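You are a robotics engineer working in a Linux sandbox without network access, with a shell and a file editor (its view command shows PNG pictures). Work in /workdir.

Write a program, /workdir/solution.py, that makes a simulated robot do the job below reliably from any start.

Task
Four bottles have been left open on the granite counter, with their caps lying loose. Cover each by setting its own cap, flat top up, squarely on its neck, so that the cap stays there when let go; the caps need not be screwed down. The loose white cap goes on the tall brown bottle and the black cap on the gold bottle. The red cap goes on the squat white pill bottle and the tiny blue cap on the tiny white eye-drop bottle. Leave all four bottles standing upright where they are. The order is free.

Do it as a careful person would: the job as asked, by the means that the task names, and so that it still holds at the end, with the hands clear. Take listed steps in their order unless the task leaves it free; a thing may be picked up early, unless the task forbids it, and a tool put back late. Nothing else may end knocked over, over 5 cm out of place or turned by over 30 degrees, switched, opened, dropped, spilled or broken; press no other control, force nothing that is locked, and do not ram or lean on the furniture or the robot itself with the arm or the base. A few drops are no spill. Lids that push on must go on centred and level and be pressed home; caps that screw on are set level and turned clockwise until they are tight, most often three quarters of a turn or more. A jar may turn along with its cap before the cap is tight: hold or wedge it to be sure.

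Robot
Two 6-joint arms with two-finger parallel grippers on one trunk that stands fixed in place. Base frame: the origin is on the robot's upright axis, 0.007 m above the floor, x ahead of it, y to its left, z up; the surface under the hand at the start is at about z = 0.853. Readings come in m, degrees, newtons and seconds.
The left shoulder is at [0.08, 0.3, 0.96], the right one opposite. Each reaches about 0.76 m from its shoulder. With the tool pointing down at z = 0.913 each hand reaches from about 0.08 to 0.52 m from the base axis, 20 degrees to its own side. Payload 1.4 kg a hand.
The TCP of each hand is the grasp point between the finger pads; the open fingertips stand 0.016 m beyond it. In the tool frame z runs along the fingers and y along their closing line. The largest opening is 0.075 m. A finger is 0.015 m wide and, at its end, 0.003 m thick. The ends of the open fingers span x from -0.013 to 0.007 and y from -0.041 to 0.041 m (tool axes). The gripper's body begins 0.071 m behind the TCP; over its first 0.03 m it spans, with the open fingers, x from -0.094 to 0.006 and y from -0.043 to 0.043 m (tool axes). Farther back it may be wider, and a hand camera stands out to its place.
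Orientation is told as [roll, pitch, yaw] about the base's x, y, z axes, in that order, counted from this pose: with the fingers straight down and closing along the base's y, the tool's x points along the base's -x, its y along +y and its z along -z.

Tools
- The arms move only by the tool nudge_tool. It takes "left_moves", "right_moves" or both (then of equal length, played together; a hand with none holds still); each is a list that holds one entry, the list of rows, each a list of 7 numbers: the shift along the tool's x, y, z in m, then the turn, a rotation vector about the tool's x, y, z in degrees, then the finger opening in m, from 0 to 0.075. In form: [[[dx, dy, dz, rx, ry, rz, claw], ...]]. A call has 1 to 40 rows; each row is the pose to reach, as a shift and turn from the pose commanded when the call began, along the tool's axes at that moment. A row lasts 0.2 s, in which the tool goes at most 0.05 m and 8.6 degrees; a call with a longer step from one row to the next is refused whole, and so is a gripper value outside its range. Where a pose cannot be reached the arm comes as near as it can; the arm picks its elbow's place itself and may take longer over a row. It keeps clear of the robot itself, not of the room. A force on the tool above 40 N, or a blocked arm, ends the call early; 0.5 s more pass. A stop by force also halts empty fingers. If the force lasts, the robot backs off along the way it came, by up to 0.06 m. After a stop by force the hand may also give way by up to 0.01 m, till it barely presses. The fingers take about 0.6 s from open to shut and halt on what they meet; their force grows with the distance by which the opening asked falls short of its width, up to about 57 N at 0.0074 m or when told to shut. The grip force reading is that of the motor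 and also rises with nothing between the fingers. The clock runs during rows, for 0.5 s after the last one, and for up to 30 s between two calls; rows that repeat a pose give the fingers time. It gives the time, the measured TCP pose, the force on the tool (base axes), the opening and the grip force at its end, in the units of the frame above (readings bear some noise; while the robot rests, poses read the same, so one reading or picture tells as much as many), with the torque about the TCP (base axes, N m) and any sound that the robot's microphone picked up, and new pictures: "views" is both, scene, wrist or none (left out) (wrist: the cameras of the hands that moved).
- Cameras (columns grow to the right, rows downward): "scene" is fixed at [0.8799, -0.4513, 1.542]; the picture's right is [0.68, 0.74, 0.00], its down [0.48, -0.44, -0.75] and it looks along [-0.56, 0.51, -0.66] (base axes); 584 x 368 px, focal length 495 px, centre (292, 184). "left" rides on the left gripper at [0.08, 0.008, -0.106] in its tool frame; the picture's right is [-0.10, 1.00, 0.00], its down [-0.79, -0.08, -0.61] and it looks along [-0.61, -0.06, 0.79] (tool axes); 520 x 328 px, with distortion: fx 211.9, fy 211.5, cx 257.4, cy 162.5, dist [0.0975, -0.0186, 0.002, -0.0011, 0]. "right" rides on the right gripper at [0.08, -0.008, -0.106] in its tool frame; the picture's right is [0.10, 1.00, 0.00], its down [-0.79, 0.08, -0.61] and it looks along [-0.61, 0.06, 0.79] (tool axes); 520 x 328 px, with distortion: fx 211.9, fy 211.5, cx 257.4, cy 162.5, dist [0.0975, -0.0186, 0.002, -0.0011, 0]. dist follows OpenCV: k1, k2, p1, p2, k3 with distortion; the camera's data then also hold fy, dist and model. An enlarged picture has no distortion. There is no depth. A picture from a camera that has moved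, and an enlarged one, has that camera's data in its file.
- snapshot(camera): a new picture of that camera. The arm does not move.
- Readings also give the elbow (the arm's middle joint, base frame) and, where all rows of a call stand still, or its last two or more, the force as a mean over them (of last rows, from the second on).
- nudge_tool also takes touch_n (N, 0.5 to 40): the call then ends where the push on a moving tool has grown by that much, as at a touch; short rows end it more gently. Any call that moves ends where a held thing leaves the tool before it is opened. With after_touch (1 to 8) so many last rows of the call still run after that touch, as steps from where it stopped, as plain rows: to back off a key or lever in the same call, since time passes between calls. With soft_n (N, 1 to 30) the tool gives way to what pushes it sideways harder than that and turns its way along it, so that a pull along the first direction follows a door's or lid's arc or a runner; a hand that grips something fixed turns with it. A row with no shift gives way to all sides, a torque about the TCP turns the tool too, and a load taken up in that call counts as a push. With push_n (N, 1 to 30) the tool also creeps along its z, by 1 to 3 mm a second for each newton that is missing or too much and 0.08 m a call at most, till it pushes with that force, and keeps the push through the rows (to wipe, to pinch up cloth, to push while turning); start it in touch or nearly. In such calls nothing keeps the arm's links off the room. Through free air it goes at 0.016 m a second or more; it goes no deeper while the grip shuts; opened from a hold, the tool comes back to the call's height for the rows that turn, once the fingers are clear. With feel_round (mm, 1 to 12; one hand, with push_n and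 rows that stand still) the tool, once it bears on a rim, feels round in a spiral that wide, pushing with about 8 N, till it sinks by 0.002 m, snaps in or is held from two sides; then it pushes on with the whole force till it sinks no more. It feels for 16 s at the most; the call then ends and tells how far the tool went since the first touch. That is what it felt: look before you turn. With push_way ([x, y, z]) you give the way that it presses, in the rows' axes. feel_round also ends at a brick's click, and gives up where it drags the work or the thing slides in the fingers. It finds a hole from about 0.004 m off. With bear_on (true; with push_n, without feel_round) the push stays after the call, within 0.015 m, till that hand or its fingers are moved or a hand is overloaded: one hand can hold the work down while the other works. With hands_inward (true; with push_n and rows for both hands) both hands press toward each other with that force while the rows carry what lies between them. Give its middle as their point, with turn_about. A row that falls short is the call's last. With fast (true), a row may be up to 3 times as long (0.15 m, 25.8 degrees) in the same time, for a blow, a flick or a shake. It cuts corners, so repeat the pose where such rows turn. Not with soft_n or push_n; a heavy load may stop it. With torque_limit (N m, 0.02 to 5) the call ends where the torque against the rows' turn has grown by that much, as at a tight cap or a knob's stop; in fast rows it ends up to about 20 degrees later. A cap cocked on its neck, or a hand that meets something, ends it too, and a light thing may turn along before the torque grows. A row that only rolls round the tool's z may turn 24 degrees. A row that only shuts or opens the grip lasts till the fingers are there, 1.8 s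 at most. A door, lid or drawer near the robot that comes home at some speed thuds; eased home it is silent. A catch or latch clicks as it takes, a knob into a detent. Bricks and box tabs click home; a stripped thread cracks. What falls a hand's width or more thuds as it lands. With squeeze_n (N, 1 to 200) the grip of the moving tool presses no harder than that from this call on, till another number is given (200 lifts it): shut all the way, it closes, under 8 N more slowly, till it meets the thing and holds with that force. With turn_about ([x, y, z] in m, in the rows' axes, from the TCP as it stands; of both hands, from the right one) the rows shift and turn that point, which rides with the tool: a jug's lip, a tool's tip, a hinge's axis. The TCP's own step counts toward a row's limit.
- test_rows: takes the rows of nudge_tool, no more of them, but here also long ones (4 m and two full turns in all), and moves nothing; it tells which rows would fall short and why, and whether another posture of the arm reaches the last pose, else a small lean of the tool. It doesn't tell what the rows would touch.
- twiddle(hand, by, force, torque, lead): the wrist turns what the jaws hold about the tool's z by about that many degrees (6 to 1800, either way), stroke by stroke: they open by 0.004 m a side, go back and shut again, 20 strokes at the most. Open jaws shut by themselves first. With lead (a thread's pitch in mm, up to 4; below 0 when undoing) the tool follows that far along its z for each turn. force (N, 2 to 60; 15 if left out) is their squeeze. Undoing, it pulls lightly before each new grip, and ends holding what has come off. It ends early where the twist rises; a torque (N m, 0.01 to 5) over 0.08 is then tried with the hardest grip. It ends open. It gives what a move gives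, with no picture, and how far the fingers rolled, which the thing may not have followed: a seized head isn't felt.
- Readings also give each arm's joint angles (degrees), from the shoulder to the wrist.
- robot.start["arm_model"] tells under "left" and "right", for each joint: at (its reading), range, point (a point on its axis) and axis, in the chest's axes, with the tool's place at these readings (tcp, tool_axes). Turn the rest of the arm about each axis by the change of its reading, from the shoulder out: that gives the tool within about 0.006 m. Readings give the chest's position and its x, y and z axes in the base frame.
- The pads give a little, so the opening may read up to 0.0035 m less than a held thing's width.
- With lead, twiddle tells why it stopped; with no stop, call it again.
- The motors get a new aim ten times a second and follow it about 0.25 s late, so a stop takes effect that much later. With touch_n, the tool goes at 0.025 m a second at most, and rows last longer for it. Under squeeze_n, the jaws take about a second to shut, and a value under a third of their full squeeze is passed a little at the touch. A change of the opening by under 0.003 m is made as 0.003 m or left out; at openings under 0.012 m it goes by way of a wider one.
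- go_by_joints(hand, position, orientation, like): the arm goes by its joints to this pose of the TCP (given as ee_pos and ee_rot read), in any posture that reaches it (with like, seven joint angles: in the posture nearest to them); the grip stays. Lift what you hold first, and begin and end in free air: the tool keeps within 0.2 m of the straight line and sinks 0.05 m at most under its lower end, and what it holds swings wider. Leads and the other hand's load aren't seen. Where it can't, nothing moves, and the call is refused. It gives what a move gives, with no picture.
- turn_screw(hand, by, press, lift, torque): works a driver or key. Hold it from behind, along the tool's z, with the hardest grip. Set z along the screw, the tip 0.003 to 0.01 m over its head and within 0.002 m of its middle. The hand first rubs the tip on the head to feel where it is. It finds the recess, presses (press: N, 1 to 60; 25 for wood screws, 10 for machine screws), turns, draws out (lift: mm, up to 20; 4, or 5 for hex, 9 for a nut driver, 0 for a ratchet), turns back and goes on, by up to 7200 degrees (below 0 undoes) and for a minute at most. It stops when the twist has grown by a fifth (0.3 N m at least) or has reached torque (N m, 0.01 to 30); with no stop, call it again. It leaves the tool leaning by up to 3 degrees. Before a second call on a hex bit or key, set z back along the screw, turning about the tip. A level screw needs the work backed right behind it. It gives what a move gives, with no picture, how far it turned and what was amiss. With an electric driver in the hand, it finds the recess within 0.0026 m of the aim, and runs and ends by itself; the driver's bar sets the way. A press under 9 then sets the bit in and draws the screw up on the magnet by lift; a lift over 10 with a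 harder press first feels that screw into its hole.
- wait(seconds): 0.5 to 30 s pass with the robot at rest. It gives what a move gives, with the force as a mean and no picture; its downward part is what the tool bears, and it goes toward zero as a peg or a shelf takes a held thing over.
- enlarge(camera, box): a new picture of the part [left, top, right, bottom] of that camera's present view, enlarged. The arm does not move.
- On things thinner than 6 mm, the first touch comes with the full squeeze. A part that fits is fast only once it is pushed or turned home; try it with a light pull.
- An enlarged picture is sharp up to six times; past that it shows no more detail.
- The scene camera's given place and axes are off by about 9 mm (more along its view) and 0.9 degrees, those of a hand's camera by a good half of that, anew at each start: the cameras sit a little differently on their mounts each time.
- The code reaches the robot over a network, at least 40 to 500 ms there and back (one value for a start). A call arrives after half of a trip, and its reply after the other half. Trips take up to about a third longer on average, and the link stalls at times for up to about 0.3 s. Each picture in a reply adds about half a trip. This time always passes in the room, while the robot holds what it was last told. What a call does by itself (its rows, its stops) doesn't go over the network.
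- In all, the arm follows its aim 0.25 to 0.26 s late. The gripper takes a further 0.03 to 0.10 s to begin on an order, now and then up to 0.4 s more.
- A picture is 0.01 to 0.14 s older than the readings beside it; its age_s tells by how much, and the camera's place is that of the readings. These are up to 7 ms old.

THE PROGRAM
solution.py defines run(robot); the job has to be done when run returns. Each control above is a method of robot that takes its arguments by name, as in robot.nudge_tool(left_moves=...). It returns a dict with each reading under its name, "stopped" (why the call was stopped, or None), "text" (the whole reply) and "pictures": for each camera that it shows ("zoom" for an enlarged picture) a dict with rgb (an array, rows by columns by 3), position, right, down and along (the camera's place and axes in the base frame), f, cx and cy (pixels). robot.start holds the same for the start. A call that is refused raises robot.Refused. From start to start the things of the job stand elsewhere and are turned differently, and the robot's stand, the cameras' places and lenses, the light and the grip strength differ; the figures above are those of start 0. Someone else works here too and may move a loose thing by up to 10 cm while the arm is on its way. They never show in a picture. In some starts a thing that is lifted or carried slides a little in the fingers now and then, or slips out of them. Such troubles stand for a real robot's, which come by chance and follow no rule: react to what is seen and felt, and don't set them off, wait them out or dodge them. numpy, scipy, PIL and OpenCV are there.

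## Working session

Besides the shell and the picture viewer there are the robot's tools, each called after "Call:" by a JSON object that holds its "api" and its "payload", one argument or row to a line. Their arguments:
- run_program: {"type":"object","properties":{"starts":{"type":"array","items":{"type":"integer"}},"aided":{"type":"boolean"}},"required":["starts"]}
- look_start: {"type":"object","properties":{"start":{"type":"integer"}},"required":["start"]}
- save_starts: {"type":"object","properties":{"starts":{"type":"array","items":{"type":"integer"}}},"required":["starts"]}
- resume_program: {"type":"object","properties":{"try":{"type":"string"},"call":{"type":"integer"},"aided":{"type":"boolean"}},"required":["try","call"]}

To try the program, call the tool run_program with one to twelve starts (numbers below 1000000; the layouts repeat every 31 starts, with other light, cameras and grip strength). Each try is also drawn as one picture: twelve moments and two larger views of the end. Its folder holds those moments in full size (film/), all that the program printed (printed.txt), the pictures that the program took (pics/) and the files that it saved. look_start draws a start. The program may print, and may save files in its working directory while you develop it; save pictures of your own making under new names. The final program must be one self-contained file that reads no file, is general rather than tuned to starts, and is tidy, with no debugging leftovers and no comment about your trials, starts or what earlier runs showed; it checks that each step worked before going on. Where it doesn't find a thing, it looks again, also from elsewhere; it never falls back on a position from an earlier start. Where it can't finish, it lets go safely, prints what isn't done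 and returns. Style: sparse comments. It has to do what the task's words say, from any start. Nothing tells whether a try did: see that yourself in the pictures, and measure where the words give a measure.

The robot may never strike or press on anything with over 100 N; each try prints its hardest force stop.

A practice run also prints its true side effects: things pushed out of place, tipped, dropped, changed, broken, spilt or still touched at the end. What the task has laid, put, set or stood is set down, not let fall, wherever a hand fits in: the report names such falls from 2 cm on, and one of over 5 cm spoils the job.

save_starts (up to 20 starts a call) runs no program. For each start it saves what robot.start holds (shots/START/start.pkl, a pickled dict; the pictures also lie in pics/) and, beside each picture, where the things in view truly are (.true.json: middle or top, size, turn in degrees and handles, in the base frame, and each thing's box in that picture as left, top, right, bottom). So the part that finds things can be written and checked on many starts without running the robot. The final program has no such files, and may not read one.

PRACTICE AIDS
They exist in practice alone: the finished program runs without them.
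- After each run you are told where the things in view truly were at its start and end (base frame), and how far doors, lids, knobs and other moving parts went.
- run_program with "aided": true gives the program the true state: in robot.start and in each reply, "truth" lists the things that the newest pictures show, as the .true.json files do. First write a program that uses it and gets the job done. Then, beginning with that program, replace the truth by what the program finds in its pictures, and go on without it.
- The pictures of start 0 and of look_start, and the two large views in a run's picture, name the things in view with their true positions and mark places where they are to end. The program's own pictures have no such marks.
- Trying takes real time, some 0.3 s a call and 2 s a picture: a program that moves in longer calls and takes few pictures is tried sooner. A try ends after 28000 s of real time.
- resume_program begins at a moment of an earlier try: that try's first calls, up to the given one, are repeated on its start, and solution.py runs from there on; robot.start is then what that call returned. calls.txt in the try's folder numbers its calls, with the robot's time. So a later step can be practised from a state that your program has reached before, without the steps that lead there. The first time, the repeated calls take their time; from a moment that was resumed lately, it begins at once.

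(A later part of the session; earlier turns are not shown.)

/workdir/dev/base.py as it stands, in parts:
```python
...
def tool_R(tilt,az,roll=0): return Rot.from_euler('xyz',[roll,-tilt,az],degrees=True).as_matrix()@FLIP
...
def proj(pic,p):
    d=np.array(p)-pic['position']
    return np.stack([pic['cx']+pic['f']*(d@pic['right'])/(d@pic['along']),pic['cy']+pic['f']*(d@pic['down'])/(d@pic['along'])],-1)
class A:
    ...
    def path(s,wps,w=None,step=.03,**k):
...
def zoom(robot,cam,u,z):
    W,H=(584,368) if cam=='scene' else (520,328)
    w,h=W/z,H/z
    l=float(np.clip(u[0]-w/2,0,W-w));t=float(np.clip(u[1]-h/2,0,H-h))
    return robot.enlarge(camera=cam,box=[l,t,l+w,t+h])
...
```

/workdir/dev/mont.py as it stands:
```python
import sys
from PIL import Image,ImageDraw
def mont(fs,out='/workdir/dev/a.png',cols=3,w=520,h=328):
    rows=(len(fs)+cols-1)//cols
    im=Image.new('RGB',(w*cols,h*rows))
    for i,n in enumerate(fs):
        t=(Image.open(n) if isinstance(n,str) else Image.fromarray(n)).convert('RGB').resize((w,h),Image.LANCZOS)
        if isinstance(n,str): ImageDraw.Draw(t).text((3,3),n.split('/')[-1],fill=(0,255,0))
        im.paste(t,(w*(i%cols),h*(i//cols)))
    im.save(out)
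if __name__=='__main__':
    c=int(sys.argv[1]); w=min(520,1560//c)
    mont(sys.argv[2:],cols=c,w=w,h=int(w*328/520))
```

Call:
{"api": "run_program", "payload": {
  "starts": [5,36],
  "aided": true
}}

```text
start 5: the program ran to its end; ended at 152 s after 184 calls; force stops 0; side effects: none; picture: runs/006_start5/film.png
truly, at the start (base frame, m): eye drops cap middle [0.494, 0.287, 0.874], turned 2.0 degrees; eye drops middle [0.6, 0.312, 0.895], turned 3.0 degrees; pain relief cap middle [0.5, 0.127, 0.874], turned 2.0 degrees; pain relief middle [0.63, 0.149, 0.902], turned 86.0 degrees; fish oil cap middle [0.496, -0.033, 0.874], turned 2.0 degrees; fish oil middle [0.58, -0.028, 0.917], turned 66.0 degrees; peroxide cap middle [0.522, -0.212, 0.874], turned 2.0 degrees; peroxide middle [0.627, -0.178, 0.94], turned 158.0 degrees; third oak chest top drawer middle [0.713, -0.311, 0.757], slid to 0.0 (shut 0.0, open 0.42); makeup brush middle [0.753, -0.224, 0.877], turned 87.0 degrees; pill dish middle [0.76, -0.414, 0.871], turned 2.0 degrees; first oak chest top drawer middle [0.683, 0.499, 0.757], slid to 0.0 (shut 0.0, open 0.42); third oak chest third drawer middle [0.71, -0.311, 0.604], slid to 0.0 (shut 0.0, open 0.42); blue wednesday lid middle [0.832, -0.281, 0.891], turned to -0.0 degrees (shut 0.0, open 115.0); blue tuesday lid middle [0.831, -0.251, 0.891], turned to -0.0 degrees (shut 0.0, open 115.0); blue thursday lid middle [0.833, -0.31, 0.891], turned to -0.0 degrees (shut 0.0, open 115.0)
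truly, at the end (base frame, m): eye drops cap middle [0.59, 0.311, 0.922], turned 0.0 degrees; eye drops middle [0.59, 0.311, 0.895], turned 1.0 degrees; pain relief cap middle [0.633, 0.148, 0.942], turned 19.0 degrees; pain relief middle [0.63, 0.149, 0.902], turned 86.0 degrees; fish oil cap middle [0.586, -0.024, 0.971], turned -8.0 degrees; fish oil middle [0.58, -0.028, 0.917], turned 66.0 degrees; peroxide cap middle [0.627, -0.179, 1.012], turned 3.0 degrees; peroxide middle [0.627, -0.179, 0.94], turned 158.0 degrees; toothbrush middle [0.725, 0.266, 0.876], turned 90.0 degrees; night guard middle [0.725, 0.407, 0.871], turned 22.0 degrees; calcium tablet middle [0.748, -0.426, 0.873], turned 2.0 degrees
truly, parts that move: third oak chest top drawer slides from 0 (shut) to 420 (open) mm: 0 at the start, 0 to 0 on the way, 0 at the end; first oak chest top drawer slides from 0 (shut) to 420 (open) mm: 0 at the start, 0 to 0 on the way, 0 at the end; third oak chest third drawer slides from 0 (shut) to 420 (open) mm: 0 at the start, 0 to 0 on the way, 0 at the end; blue wednesday lid turns from 0 (shut) to 115 (open) degrees: -0 at the start, -0 to -0 on the way, -0 at the end; blue tuesday lid turns from 0 (shut) to 115 (open) degrees: -0 at the start, -0 to -0 on the way, -0 at the end; blue thursday lid turns from 0 (shut) to 115 (open) degrees: -0 at the start, -0 to -0 on the way, -0 at the end; blue friday lid turns from 0 (shut) to 115 (open) degrees: -0 at the start, -0 to -0 on the way, -0 at the end; second oak cupboard drawer slides from 0 (shut) to 420 (open) mm: 0 at the start, 0 to 0 on the way, 0 at the end
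right hand out of reach, approached as far as the arm can: row 1 (row 1: the arm can't take that pose from this posture; short by 0.0 m and 4.0 degrees)

start 36: the program ran to its end; ended at 174 s after 184 calls; force stops 0; side effects: fish oil/cap was dropped, not set down; peroxide/cap was dropped, not set down; picture: runs/006_start36/film.png
truly, at the start (base frame, m): eye drops cap middle [0.494, 0.287, 0.876], turned 2.0 degrees; eye drops middle [0.6, 0.312, 0.897], turned 3.0 degrees; pain relief cap middle [0.5, 0.127, 0.876], turned 2.0 degrees; pain relief middle [0.63, 0.149, 0.904], turned 86.0 degrees; fish oil cap middle [0.496, -0.033, 0.876], turned 2.0 degrees; fish oil middle [0.58, -0.028, 0.919], turned 66.0 degrees; peroxide cap middle [0.522, -0.212, 0.876], turned 2.0 degrees; peroxide middle [0.627, -0.178, 0.942], turned 158.0 degrees; third oak chest top drawer middle [0.713, -0.311, 0.759], slid to 0.0 (shut 0.0, open 0.42); makeup brush middle [0.753, -0.224, 0.879], turned 87.0 degrees; pill dish middle [0.76, -0.414, 0.873], turned 2.0 degrees; first oak chest top drawer middle [0.683, 0.499, 0.759], slid to 0.0 (shut 0.0, open 0.42); third oak chest third drawer middle [0.71, -0.311, 0.606], slid to 0.0 (shut 0.0, open 0.42); blue wednesday lid middle [0.832, -0.281, 0.894], turned to -0.0 degrees (shut 0.0, open 115.0); blue thursday lid middle [0.833, -0.31, 0.894], turned to -0.0 degrees (shut 0.0, open 115.0); blue friday lid middle [0.834, -0.34, 0.894], turned to -0.0 degrees (shut 0.0, open 115.0)
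truly, at the end (base frame, m): eye drops cap middle [0.699, 0.067, 0.878], turned -86.0 degrees; eye drops middle [0.6, 0.312, 0.897], turned 2.0 degrees; pain relief cap middle [0.628, 0.149, 0.939], turned 13.0 degrees; pain relief middle [0.628, 0.149, 0.904], turned 88.0 degrees; fish oil cap middle [0.661, 0.029, 0.876], turned -87.0 degrees; fish oil middle [0.581, -0.028, 0.919], turned 66.0 degrees; peroxide cap middle [0.779, -0.194, 0.888], turned 100.0 degrees; peroxide middle [0.627, -0.178, 0.942], turned 158.0 degrees; toothbrush middle [0.729, 0.265, 0.878], turned 90.0 degrees; calcium tablet middle [0.748, -0.402, 0.875], turned 82.0 degrees; night guard middle [0.725, 0.407, 0.873], turned 22.0 degrees; makeup brush middle [0.752, -0.224, 0.879], turned 88.0 degrees; pill dish middle [0.76, -0.414, 0.873], turned 2.0 degrees
truly, parts that move: third oak chest top drawer slides from 0 (shut) to 420 (open) mm: 0 at the start, 0 to 0 on the way, 0 at the end; first oak chest top drawer slides from 0 (shut) to 420 (open) mm: 0 at the start, 0 to 0 on the way, 0 at the end; third oak chest third drawer slides from 0 (shut) to 420 (open) mm: 0 at the start, 0 to 0 on the way, 0 at the end; blue wednesday lid turns from 0 (shut) to 115 (open) degrees: -0 at the start, -0 to -0 on the way, -0 at the end; blue thursday lid turns from 0 (shut) to 115 (open) degrees: -0 at the start, -0 to -0 on the way, -0 at the end; blue friday lid turns from 0 (shut) to 115 (open) degrees: -0 at the start, -0 to -0 on the way, -0 at the end; second oak cupboard drawer slides from 0 (shut) to 420 (open) mm: 0 at the start, 0 to 0 on the way, 0 at the end; watch band link turns from -30 (shut) to 30 (open) degrees: -0 at the start, -0 to -0 on the way, -0 at the end
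right hand out of reach, approached as far as the arm can: row 1 (row 1: the arm can't take that pose from this posture; short by 0.0 m and 4.0 degrees)
right hand out of reach, approached as far as the arm can: row 1 (row 1: the arm can't take that pose from this posture; short by 0.0 m and 5.0 degrees)
```

```bash
cd /workdir; for d in $(ls -d runs/*|tail -2); do cat $d/log.txt | tr -s ' '; done
```

```text
eye drops cap 0.0194 12.4
 off [-0.0021 0. -0.0174] 2
 0.012 [-2. 1. 30.] 2 [0.6, 0.312, 0.897] 0 [0.6104 0.315 0.9868] [-10.6, -0.3, -2.2]
 0.006 [ 4. 1. -3.] 22 [0.6, 0.312, 0.897] 0 [0.6141 0.3127 0.9518] [12.0, 0.1, 3.4]
 0.003 [-1. 1. -2.] 23 [0.598, 0.312, 0.897] 4 [0.6085 0.3131 0.9521] [8.9, -0.2, 2.2]
 0.001 [-3. 0. 1.] 23 [0.597, 0.312, 0.898] 6 [0.6068 0.3137 0.955 ] [-1.9, 0.2, -1.8]
 -0.002 [ 0. 1. 10.] 22 [0.6, 0.312, 0.897] 1 [0.6101 0.3138 0.963 ] [-14.0, -1.3, -4.7]
 -0.005 [4. 1. 3.] 21 [0.601, 0.312, 0.897] 4 [0.6129 0.3134 0.957 ] [13.6, 0.1, 5.7]
 -0.008 [6. 1. 3.] 20 [0.602, 0.312, 0.898] 5 [0.6133 0.3121 0.9563] [13.6, 0.4, 5.2]
 -0.011 [4. 1. 2.] 19 [0.602, 0.312, 0.897] 4 [0.61 0.3113 0.9555] [8.9, -0.7, 4.9]
 end [ 0.099 -0.245 -0.019] [0.864, 0.892] [0.868, 0.926] 90
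pain relief cap 0.0279 15.2
 off [ 0.0014 0.0061 -0.0227] 2
 0.012 [-4. 2. 28.] 2 [0.63, 0.149, 0.904] 0 [0.6343 0.1467 1.003 ] [-12.7, 3.6, -4.2]
 0.006 [1. 1. 2.] 2 [0.63, 0.149, 0.904] 0 [0.6366 0.1455 0.9773] [1.7, -0.8, 2.3]
 0.003 [0. 2. 0.] 2 [0.63, 0.149, 0.904] 0 [0.6357 0.1453 0.9749] [2.3, -0.7, 0.7]
 0.001 [1. 1. 0.] 2 [0.63, 0.149, 0.904] 0 [0.6358 0.1435 0.9743] [-2.8, 0.7, 0.2]
 -0.002 [1. 1. 0.] 2 [0.63, 0.149, 0.905] 1 [0.6361 0.1427 0.975 ] [8.0, -1.7, 3.4]
 -0.005 [5. 0. 1.] 3 [0.632, 0.148, 0.905] 4 [0.6378 0.1411 0.9753] [8.3, -2.5, 5.0]
 -0.008 [ 1. 0. -4.] 3 [0.63, 0.149, 0.904] 0 [0.6323 0.1407 0.9706] [5.1, -0.6, 1.9]
 -0.011 [-1. 1. -9.] 1 [0.628, 0.15, 0.905] 1 [0.6295 0.1421 0.9644] [10.9, -3.6, 6.2]
 end [0. 0. 0.035] [0.931, 0.947] [0.868, 0.941] 0
fish oil cap 0.0359 10.4
 off [ 0.0038 -0.0095 -0.0216] 3
 0.012 [-1. -7. 24.] 2 [0.58, -0.028, 0.919] 0 [ 0.5792 -0.0249 1.0282] [-12.4, -7.6, -6.0]
 0.006 [1. 1. 8.] 2 [0.58, -0.028, 0.919] 0 [ 0.5798 -0.0166 1.0121] [4.2, 1.8, 3.8]
 0.003 [5. 3. 0.] 1 [0.58, -0.028, 0.919] 0 [ 0.5828 -0.0146 1.0051] [11.7, 5.4, 6.1]
 0.001 [4. 2. 0.] 2 [0.58, -0.028, 0.919] 0 [ 0.5806 -0.0158 1.005 ] [12.7, 6.2, 6.3]
 -0.002 [2. 1. 0.] 2 [0.581, -0.028, 0.919] 0 [ 0.5771 -0.0172 1.0046] [7.4, 2.7, 5.3]
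 -0.005 [2. 1. 1.] 3 [0.581, -0.028, 0.919] 0 [ 0.5762 -0.0175 1.0047] [11.4, 6.1, 6.0]
 -0.008 [2. 1. 1.] 3 [0.581, -0.028, 0.919] 0 [ 0.5757 -0.0175 1.0047] [9.8, 5.1, 6.3]
 -0.011 [2. 1. 1.] 4 [0.581, -0.028, 0.919] 0 [ 0.5758 -0.0184 1.0046] [8.6, 4.4, 7.2]
 end [ 0.08 0.057 -0.043] [0.868, 0.884] [0.868, 0.971] 180
peroxide cap 0.0378 15.1
 off [-0.0075 -0.0032 -0.0205] 8
 0.012 [-4. 1. 28.] 5 [0.627, -0.178, 0.942] 0 [ 0.6303 -0.1691 1.074 ] [-9.6, -3.1, -5.1]
 0.006 [1. 2. 5.] 6 [0.627, -0.178, 0.942] 0 [ 0.6341 -0.1683 1.0505] [2.6, 0.1, 3.1]
 0.003 [2. 2. 1.] 6 [0.627, -0.178, 0.942] 0 [ 0.6356 -0.1693 1.0468] [6.4, 1.5, 2.4]
 0.001 [3. 2. 1.] 5 [0.627, -0.178, 0.942] 0 [ 0.6364 -0.1704 1.0469] [6.9, 1.9, 3.8]
 -0.002 [2. 2. 1.] 4 [0.627, -0.178, 0.942] 0 [ 0.6356 -0.1711 1.0469] [8.2, 3.1, 4.2]
 -0.005 [2. 2. 1.] 4 [0.627, -0.178, 0.942] 0 [ 0.6352 -0.1714 1.0469] [6.9, 2.6, 4.7]
 -0.008 [2. 2. 0.] 3 [0.627, -0.178, 0.942] 0 [ 0.6348 -0.1718 1.0468] [7.3, 3.2, 6.1]
 -0.011 [2. 1. 0.] 2 [0.627, -0.179, 0.942] 0 [ 0.6347 -0.173 1.0467] [6.8, 2.8, 6.2]
 end [ 0.152 -0.016 -0.054] [0.86, 0.916] [0.868, 1.016] 90
eye drops cap 0.0191 11.5
 off [-0.0005 0.0008 -0.0178] 2
 0.012 [-1. 0. 30.] 2 [0.6, 0.312, 0.895] 0 [0.6074 0.3136 0.9834] [-12.9, -0.3, -3.5]
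 0.006 [ 4. 1. -1.] 11 [0.601, 0.312, 0.895] 2 [0.6099 0.3142 0.9507] [11.5, -0.5, 6.8]
 0.003 [-1. 1. -3.] 12 [0.599, 0.312, 0.895] 2 [0.6045 0.3133 0.9489] [3.6, -0.5, -0.1]
 0.001 [-2. 1. 2.] 11 [0.6, 0.312, 0.895] 0 [0.6041 0.3126 0.9535] [-8.1, 0.5, -4.7]
 -0.002 [-1. 1. 3.] 11 [0.6, 0.312, 0.895] 0 [0.6052 0.3124 0.9543] [-0.3, 0.3, -0.2]
 -0.005 [1. 1. 0.] 11 [0.6, 0.312, 0.895] 0 [0.6068 0.3114 0.9519] [3.4, -0.7, 1.7]
 -0.008 [ 1. 1. -9.] 11 [0.596, 0.312, 0.896] 11 [0.6064 0.3109 0.9422] [8.9, -0.1, 3.6]
 -0.011 [ 1. 1. -9.] 11 [0.596, 0.312, 0.896] 11 [0.6053 0.3105 0.9419] [-2.3, 0.0, 0.2]
 end [0. 0. 0.027] [0.914, 0.93] [0.866, 0.924] 0
pain relief cap 0.0281 10.4
 off [ 0.0018 0.006 -0.0231] 3
 0.012 [-3. 4. 27.] 4 [0.63, 0.149, 0.902] 0 [0.6323 0.1471 1.0001] [-12.0, 3.7, -4.0]
 0.006 [1. 2. 2.] 3 [0.63, 0.149, 0.902] 0 [0.6344 0.1433 0.9756] [-7.3, 2.4, -0.3]
 0.003 [ 0. -1. 2.] 3 [0.63, 0.149, 0.902] 0 [0.6338 0.1404 0.9758] [5.2, -1.2, 2.5]
 0.001 [ 1. -1. 0.] 3 [0.63, 0.149, 0.902] 0 [0.6343 0.1404 0.9739] [4.9, -0.4, 3.0]
 -0.002 [ 2. -1. 0.] 3 [0.63, 0.149, 0.902] 0 [0.6343 0.1408 0.974 ] [7.8, -2.3, 5.6]
 -0.005 [ 2. -1. 1.] 4 [0.63, 0.149, 0.902] 0 [0.6328 0.1402 0.9739] [11.7, -3.0, 6.3]
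 -0.008 [ 2. -1. 1.] 4 [0.63, 0.149, 0.902] 1 [0.6321 0.1412 0.9734] [7.4, -2.7, 7.2]
 -0.011 [ 3. -2. 1.] 5 [0.631, 0.149, 0.902] 1 [0.6316 0.1413 0.9731] [5.2, -1.4, 5.9]
 end [ 0.003 -0.001 0.04 ] [0.927, 0.957] [0.866, 0.939] 22
fish oil cap 0.0359 14.8
 off [ 0.004 -0.0106 -0.0215] 3
 0.012 [-1. -6. 26.] 2 [0.58, -0.028, 0.917] 0 [ 0.5799 -0.0241 1.027 ] [-11.6, -6.5, -4.9]
 0.006 [ 2. -3. 2.] 1 [0.58, -0.028, 0.917] 0 [ 0.5806 -0.0203 1.0025] [6.7, 2.8, 2.9]
 0.003 [0. 1. 2.] 1 [0.58, -0.028, 0.917] 0 [ 0.5791 -0.0166 1.0021] [-1.6, -2.1, -0.5]
 0.001 [0. 1. 2.] 1 [0.58, -0.028, 0.917] 0 [ 0.5792 -0.0167 1.0021] [0.5, -0.5, 0.2]
 -0.002 [4. 2. 0.] 1 [0.58, -0.028, 0.917] 0 [ 0.5819 -0.0158 1.0011] [9.3, 4.2, 4.5]
 -0.005 [4. 2. 0.] 2 [0.58, -0.028, 0.917] 0 [ 0.5798 -0.0159 1.0006] [6.7, 3.5, 4.5]
 -0.008 [4. 2. 1.] 3 [0.58, -0.028, 0.917] 0 [ 0.5787 -0.0163 1.0011] [8.4, 4.3, 6.0]
 -0.011 [3. 2. 1.] 4 [0.58, -0.028, 0.917] 0 [ 0.5779 -0.0171 1.0012] [7.1, 3.4, 3.9]
 end [0.006 0.004 0.054] [0.949, 0.993] [0.866, 0.969] 36
peroxide cap 0.0378 13.1
 off [-0.0068 -0.0045 -0.0204] 7
 0.012 [-3. -1. 26.] 6 [0.627, -0.178, 0.94] 0 [ 0.6324 -0.1708 1.0699] [-10.8, -3.7, -6.0]
 0.006 [2. 0. 6.] 6 [0.627, -0.178, 0.94] 0 [ 0.636 -0.1693 1.0499] [4.7, 0.7, 3.7]
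 0.003 [ 4. 1. -1.] 7 [0.628, -0.178, 0.94] 1 [ 0.6377 -0.1686 1.0433] [7.9, 1.5, 5.2]
 0.001 [ 4. 1. -1.] 6 [0.627, -0.178, 0.94] 0 [ 0.637 -0.1688 1.0433] [8.4, 1.6, 3.9]
 -0.002 [ 1. 0. -1.] 6 [0.628, -0.178, 0.94] 0 [ 0.6339 -0.1697 1.0433] [8.2, 1.0, 3.4]
 -0.005 [ 0. 0. -8.] 4 [0.627, -0.178, 0.94] 0 [ 0.6326 -0.17 1.0356] [1.3, 0.2, 1.2]
 -0.008 [ 0. 0. -8.] 4 [0.627, -0.178, 0.94] 0 [ 0.6325 -0.1698 1.0357] [6.5, 1.2, 2.2]
 -0.011 [ 0. 0. -9.] 4 [0.627, -0.178, 0.94] 0 [ 0.6326 -0.1697 1.0356] [7.8, 1.2, 2.1]
 end [0. 0. 0.072] [1.004, 1.02] [0.866, 1.014] 0
```

```bash
cd /workdir; cat > dev/v1.py <<'E'
import sys,pickle; sys.path.insert(0,'dev')
from mont import mont
log=pickle.load(open('runs/006_start5/log.pkl','rb'))
o=[]
for n in ('eye drops','pain relief','fish oil','peroxide'):
    for t in ('near %s cap','shut %s cap','under %s cap','gap0.003 %s'):
        o.append([l for l in log if l['tag']==t%n][-1]['pic']['rgb'][::-1,::-1])
mont(o,cols=4,w=480,h=302)
E
python3 dev/v1.py
```

```text
(no output)
```

View /workdir/dev/a.png

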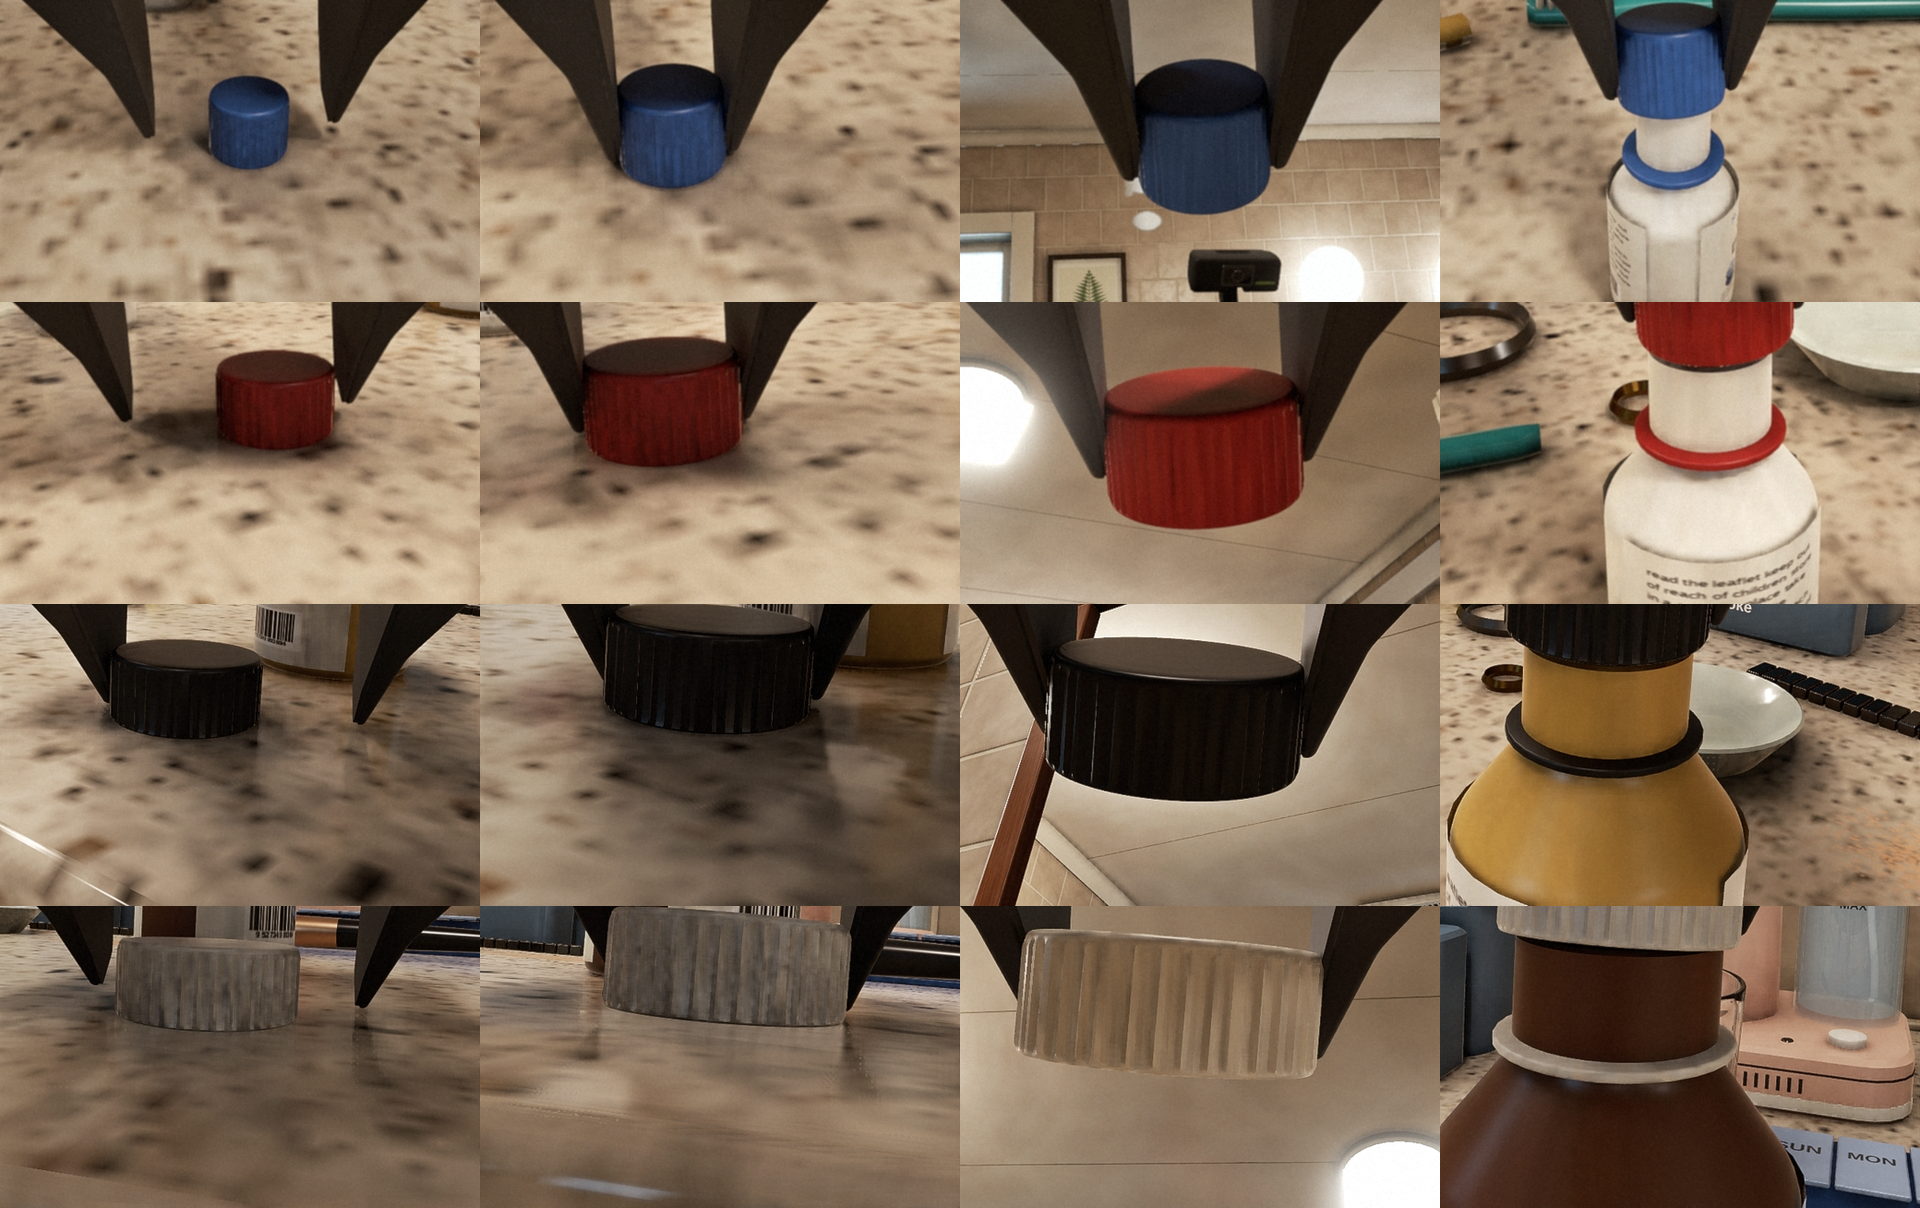

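```bash
cd /workdir; cat > dev/v1.py <<'E'
import sys,pickle; sys.path.insert(0,'dev')
from mont import mont
log=pickle.load(open('runs/006_start36/log.pkl','rb'))
o=[]
for t in ('hover eye drops','hover pain relief','away fish oil','away peroxide','open pain relief','at eye drops cap'):
    o.append([l for l in log if l['tag']==t][-1]['pic']['rgb'][::-1,::-1])
mont(o,cols=2,w=780,h=492)
E
python3 dev/v1.py
```

```text
(no output)
```

View /workdir/dev/a.png

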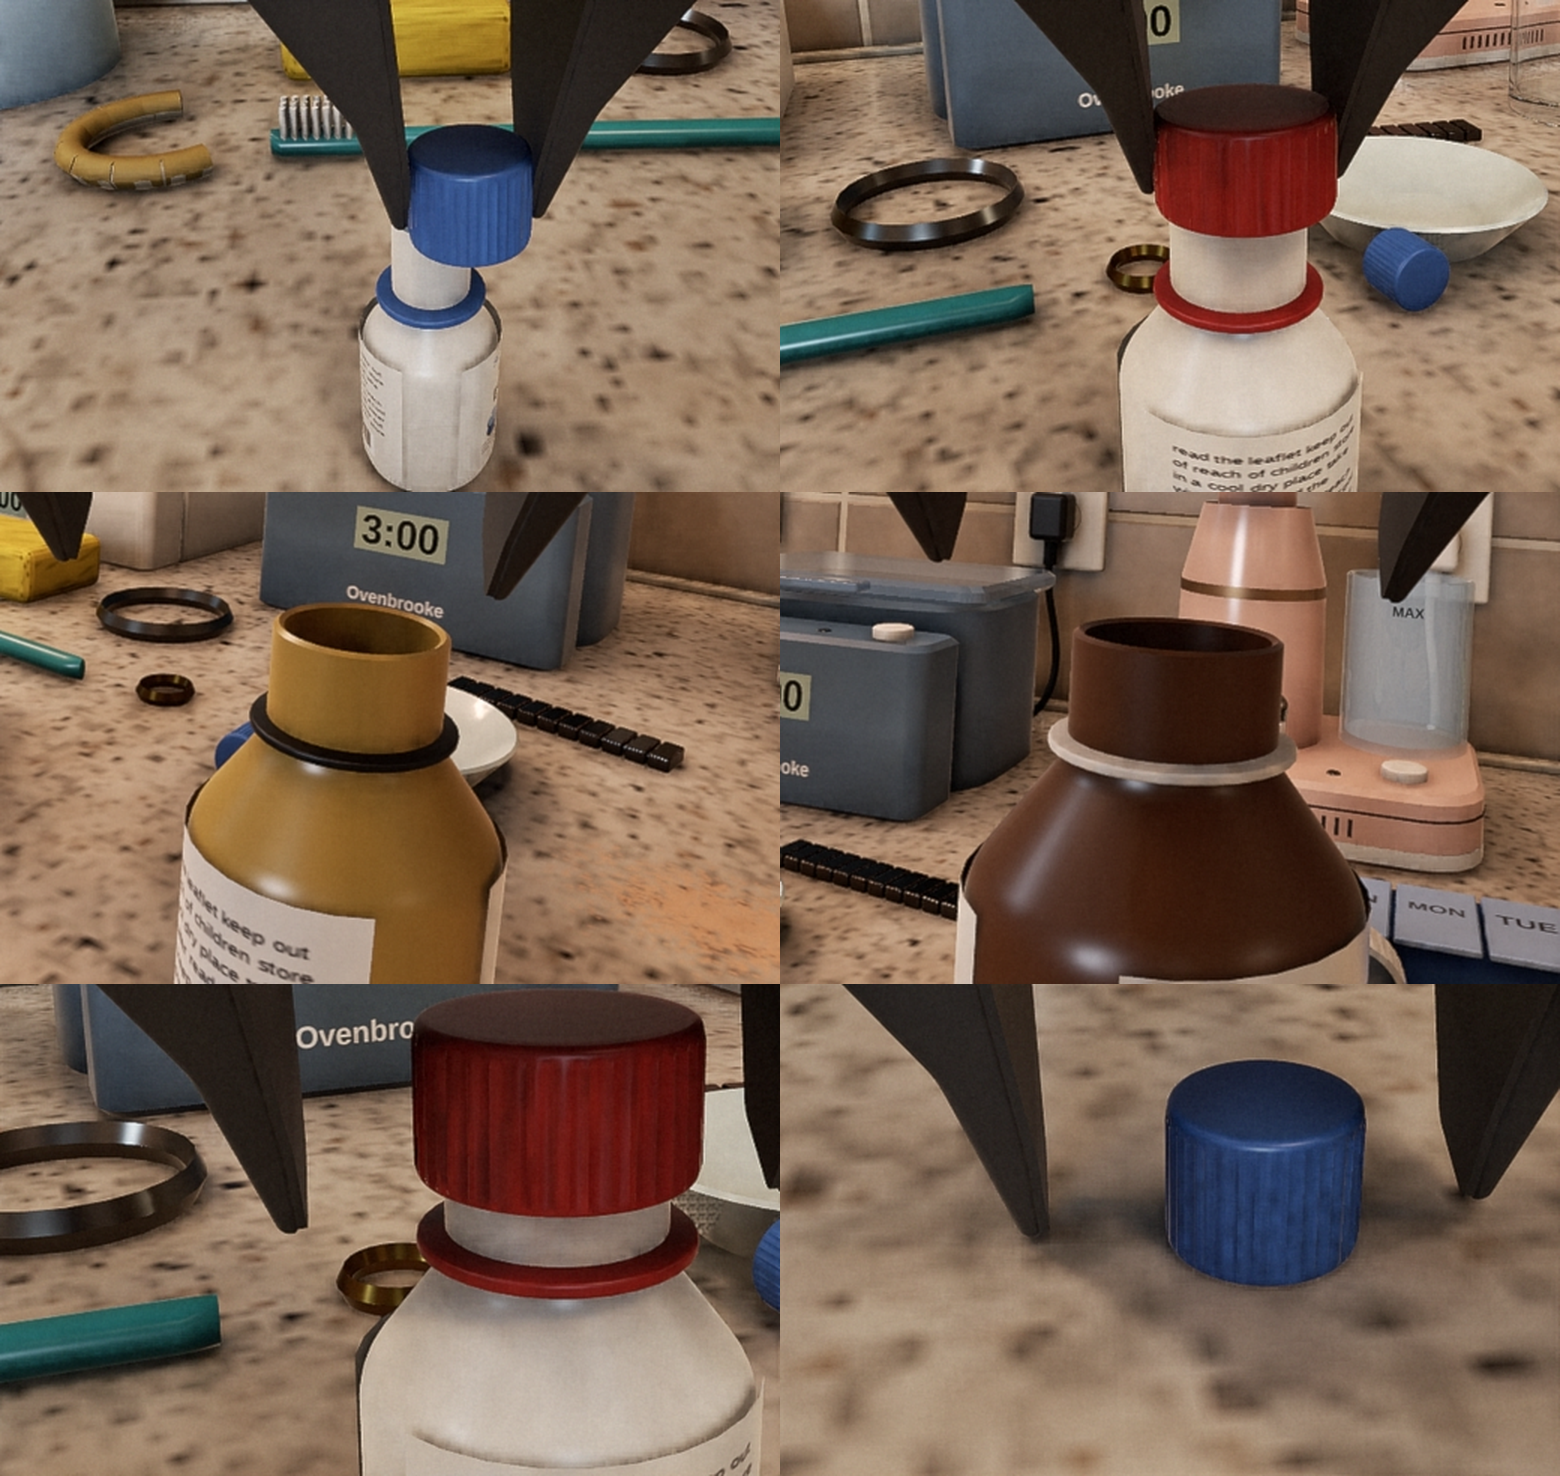

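```bash
cd /workdir && cat > solution.py <<'E'
import sys; sys.path.insert(0,'/workdir/dev')
from base import *
def run(robot):
    log=[]
    arms={h:A(robot,h) for h in ('left','right')}
    sc=robot.start['pictures']['scene'];T={}
    def upd(r):
        for t in r.get('truth',[]): T[t['name']]=t
    upd(robot.start)
    for a in arms.values():
        s=1 if a.h=='left' else -1
        a.path([(a.p+[-.02,0,.11],a.R),([.28,.34*s,1.12],tool_R(30,-10*s))],w=.045)
    def add(tag,cam,r):
        upd(r);log.append(dict(tag=tag,cam=cam,pic=list(r['pictures'].values())[0],read={k:v for k,v in a.r.items() if k!='pictures'}))
    add('full','scene',robot.snapshot(camera='scene'))
    for cam,W,H in (('scene',584,368),('left',520,328),('right',520,328)):
        for i in (0,1):
            for j in (0,1): add('tile',cam,robot.enlarge(camera=cam,box=[i*W/2,j*H/2,(i+1)*W/2,(j+1)*H/2]))
        if cam!='scene': add('tips',cam,zoom(robot,cam,[257,150],4))
    for n in ['peroxide','peroxide cap','fish oil','fish oil cap','pain relief','pain relief cap','eye drops','eye drops cap']:
        p=np.array(T[n]['centre']); p[2]=T[n]['foot_top_z'][1]-0.012
        add(n,'scene',zoom(robot,'scene',proj(sc,p),5))
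    for l in log: l['truth']=T
    pickle.dump(log,open('log.pkl','wb'))
E
```

```text
(no output)
```

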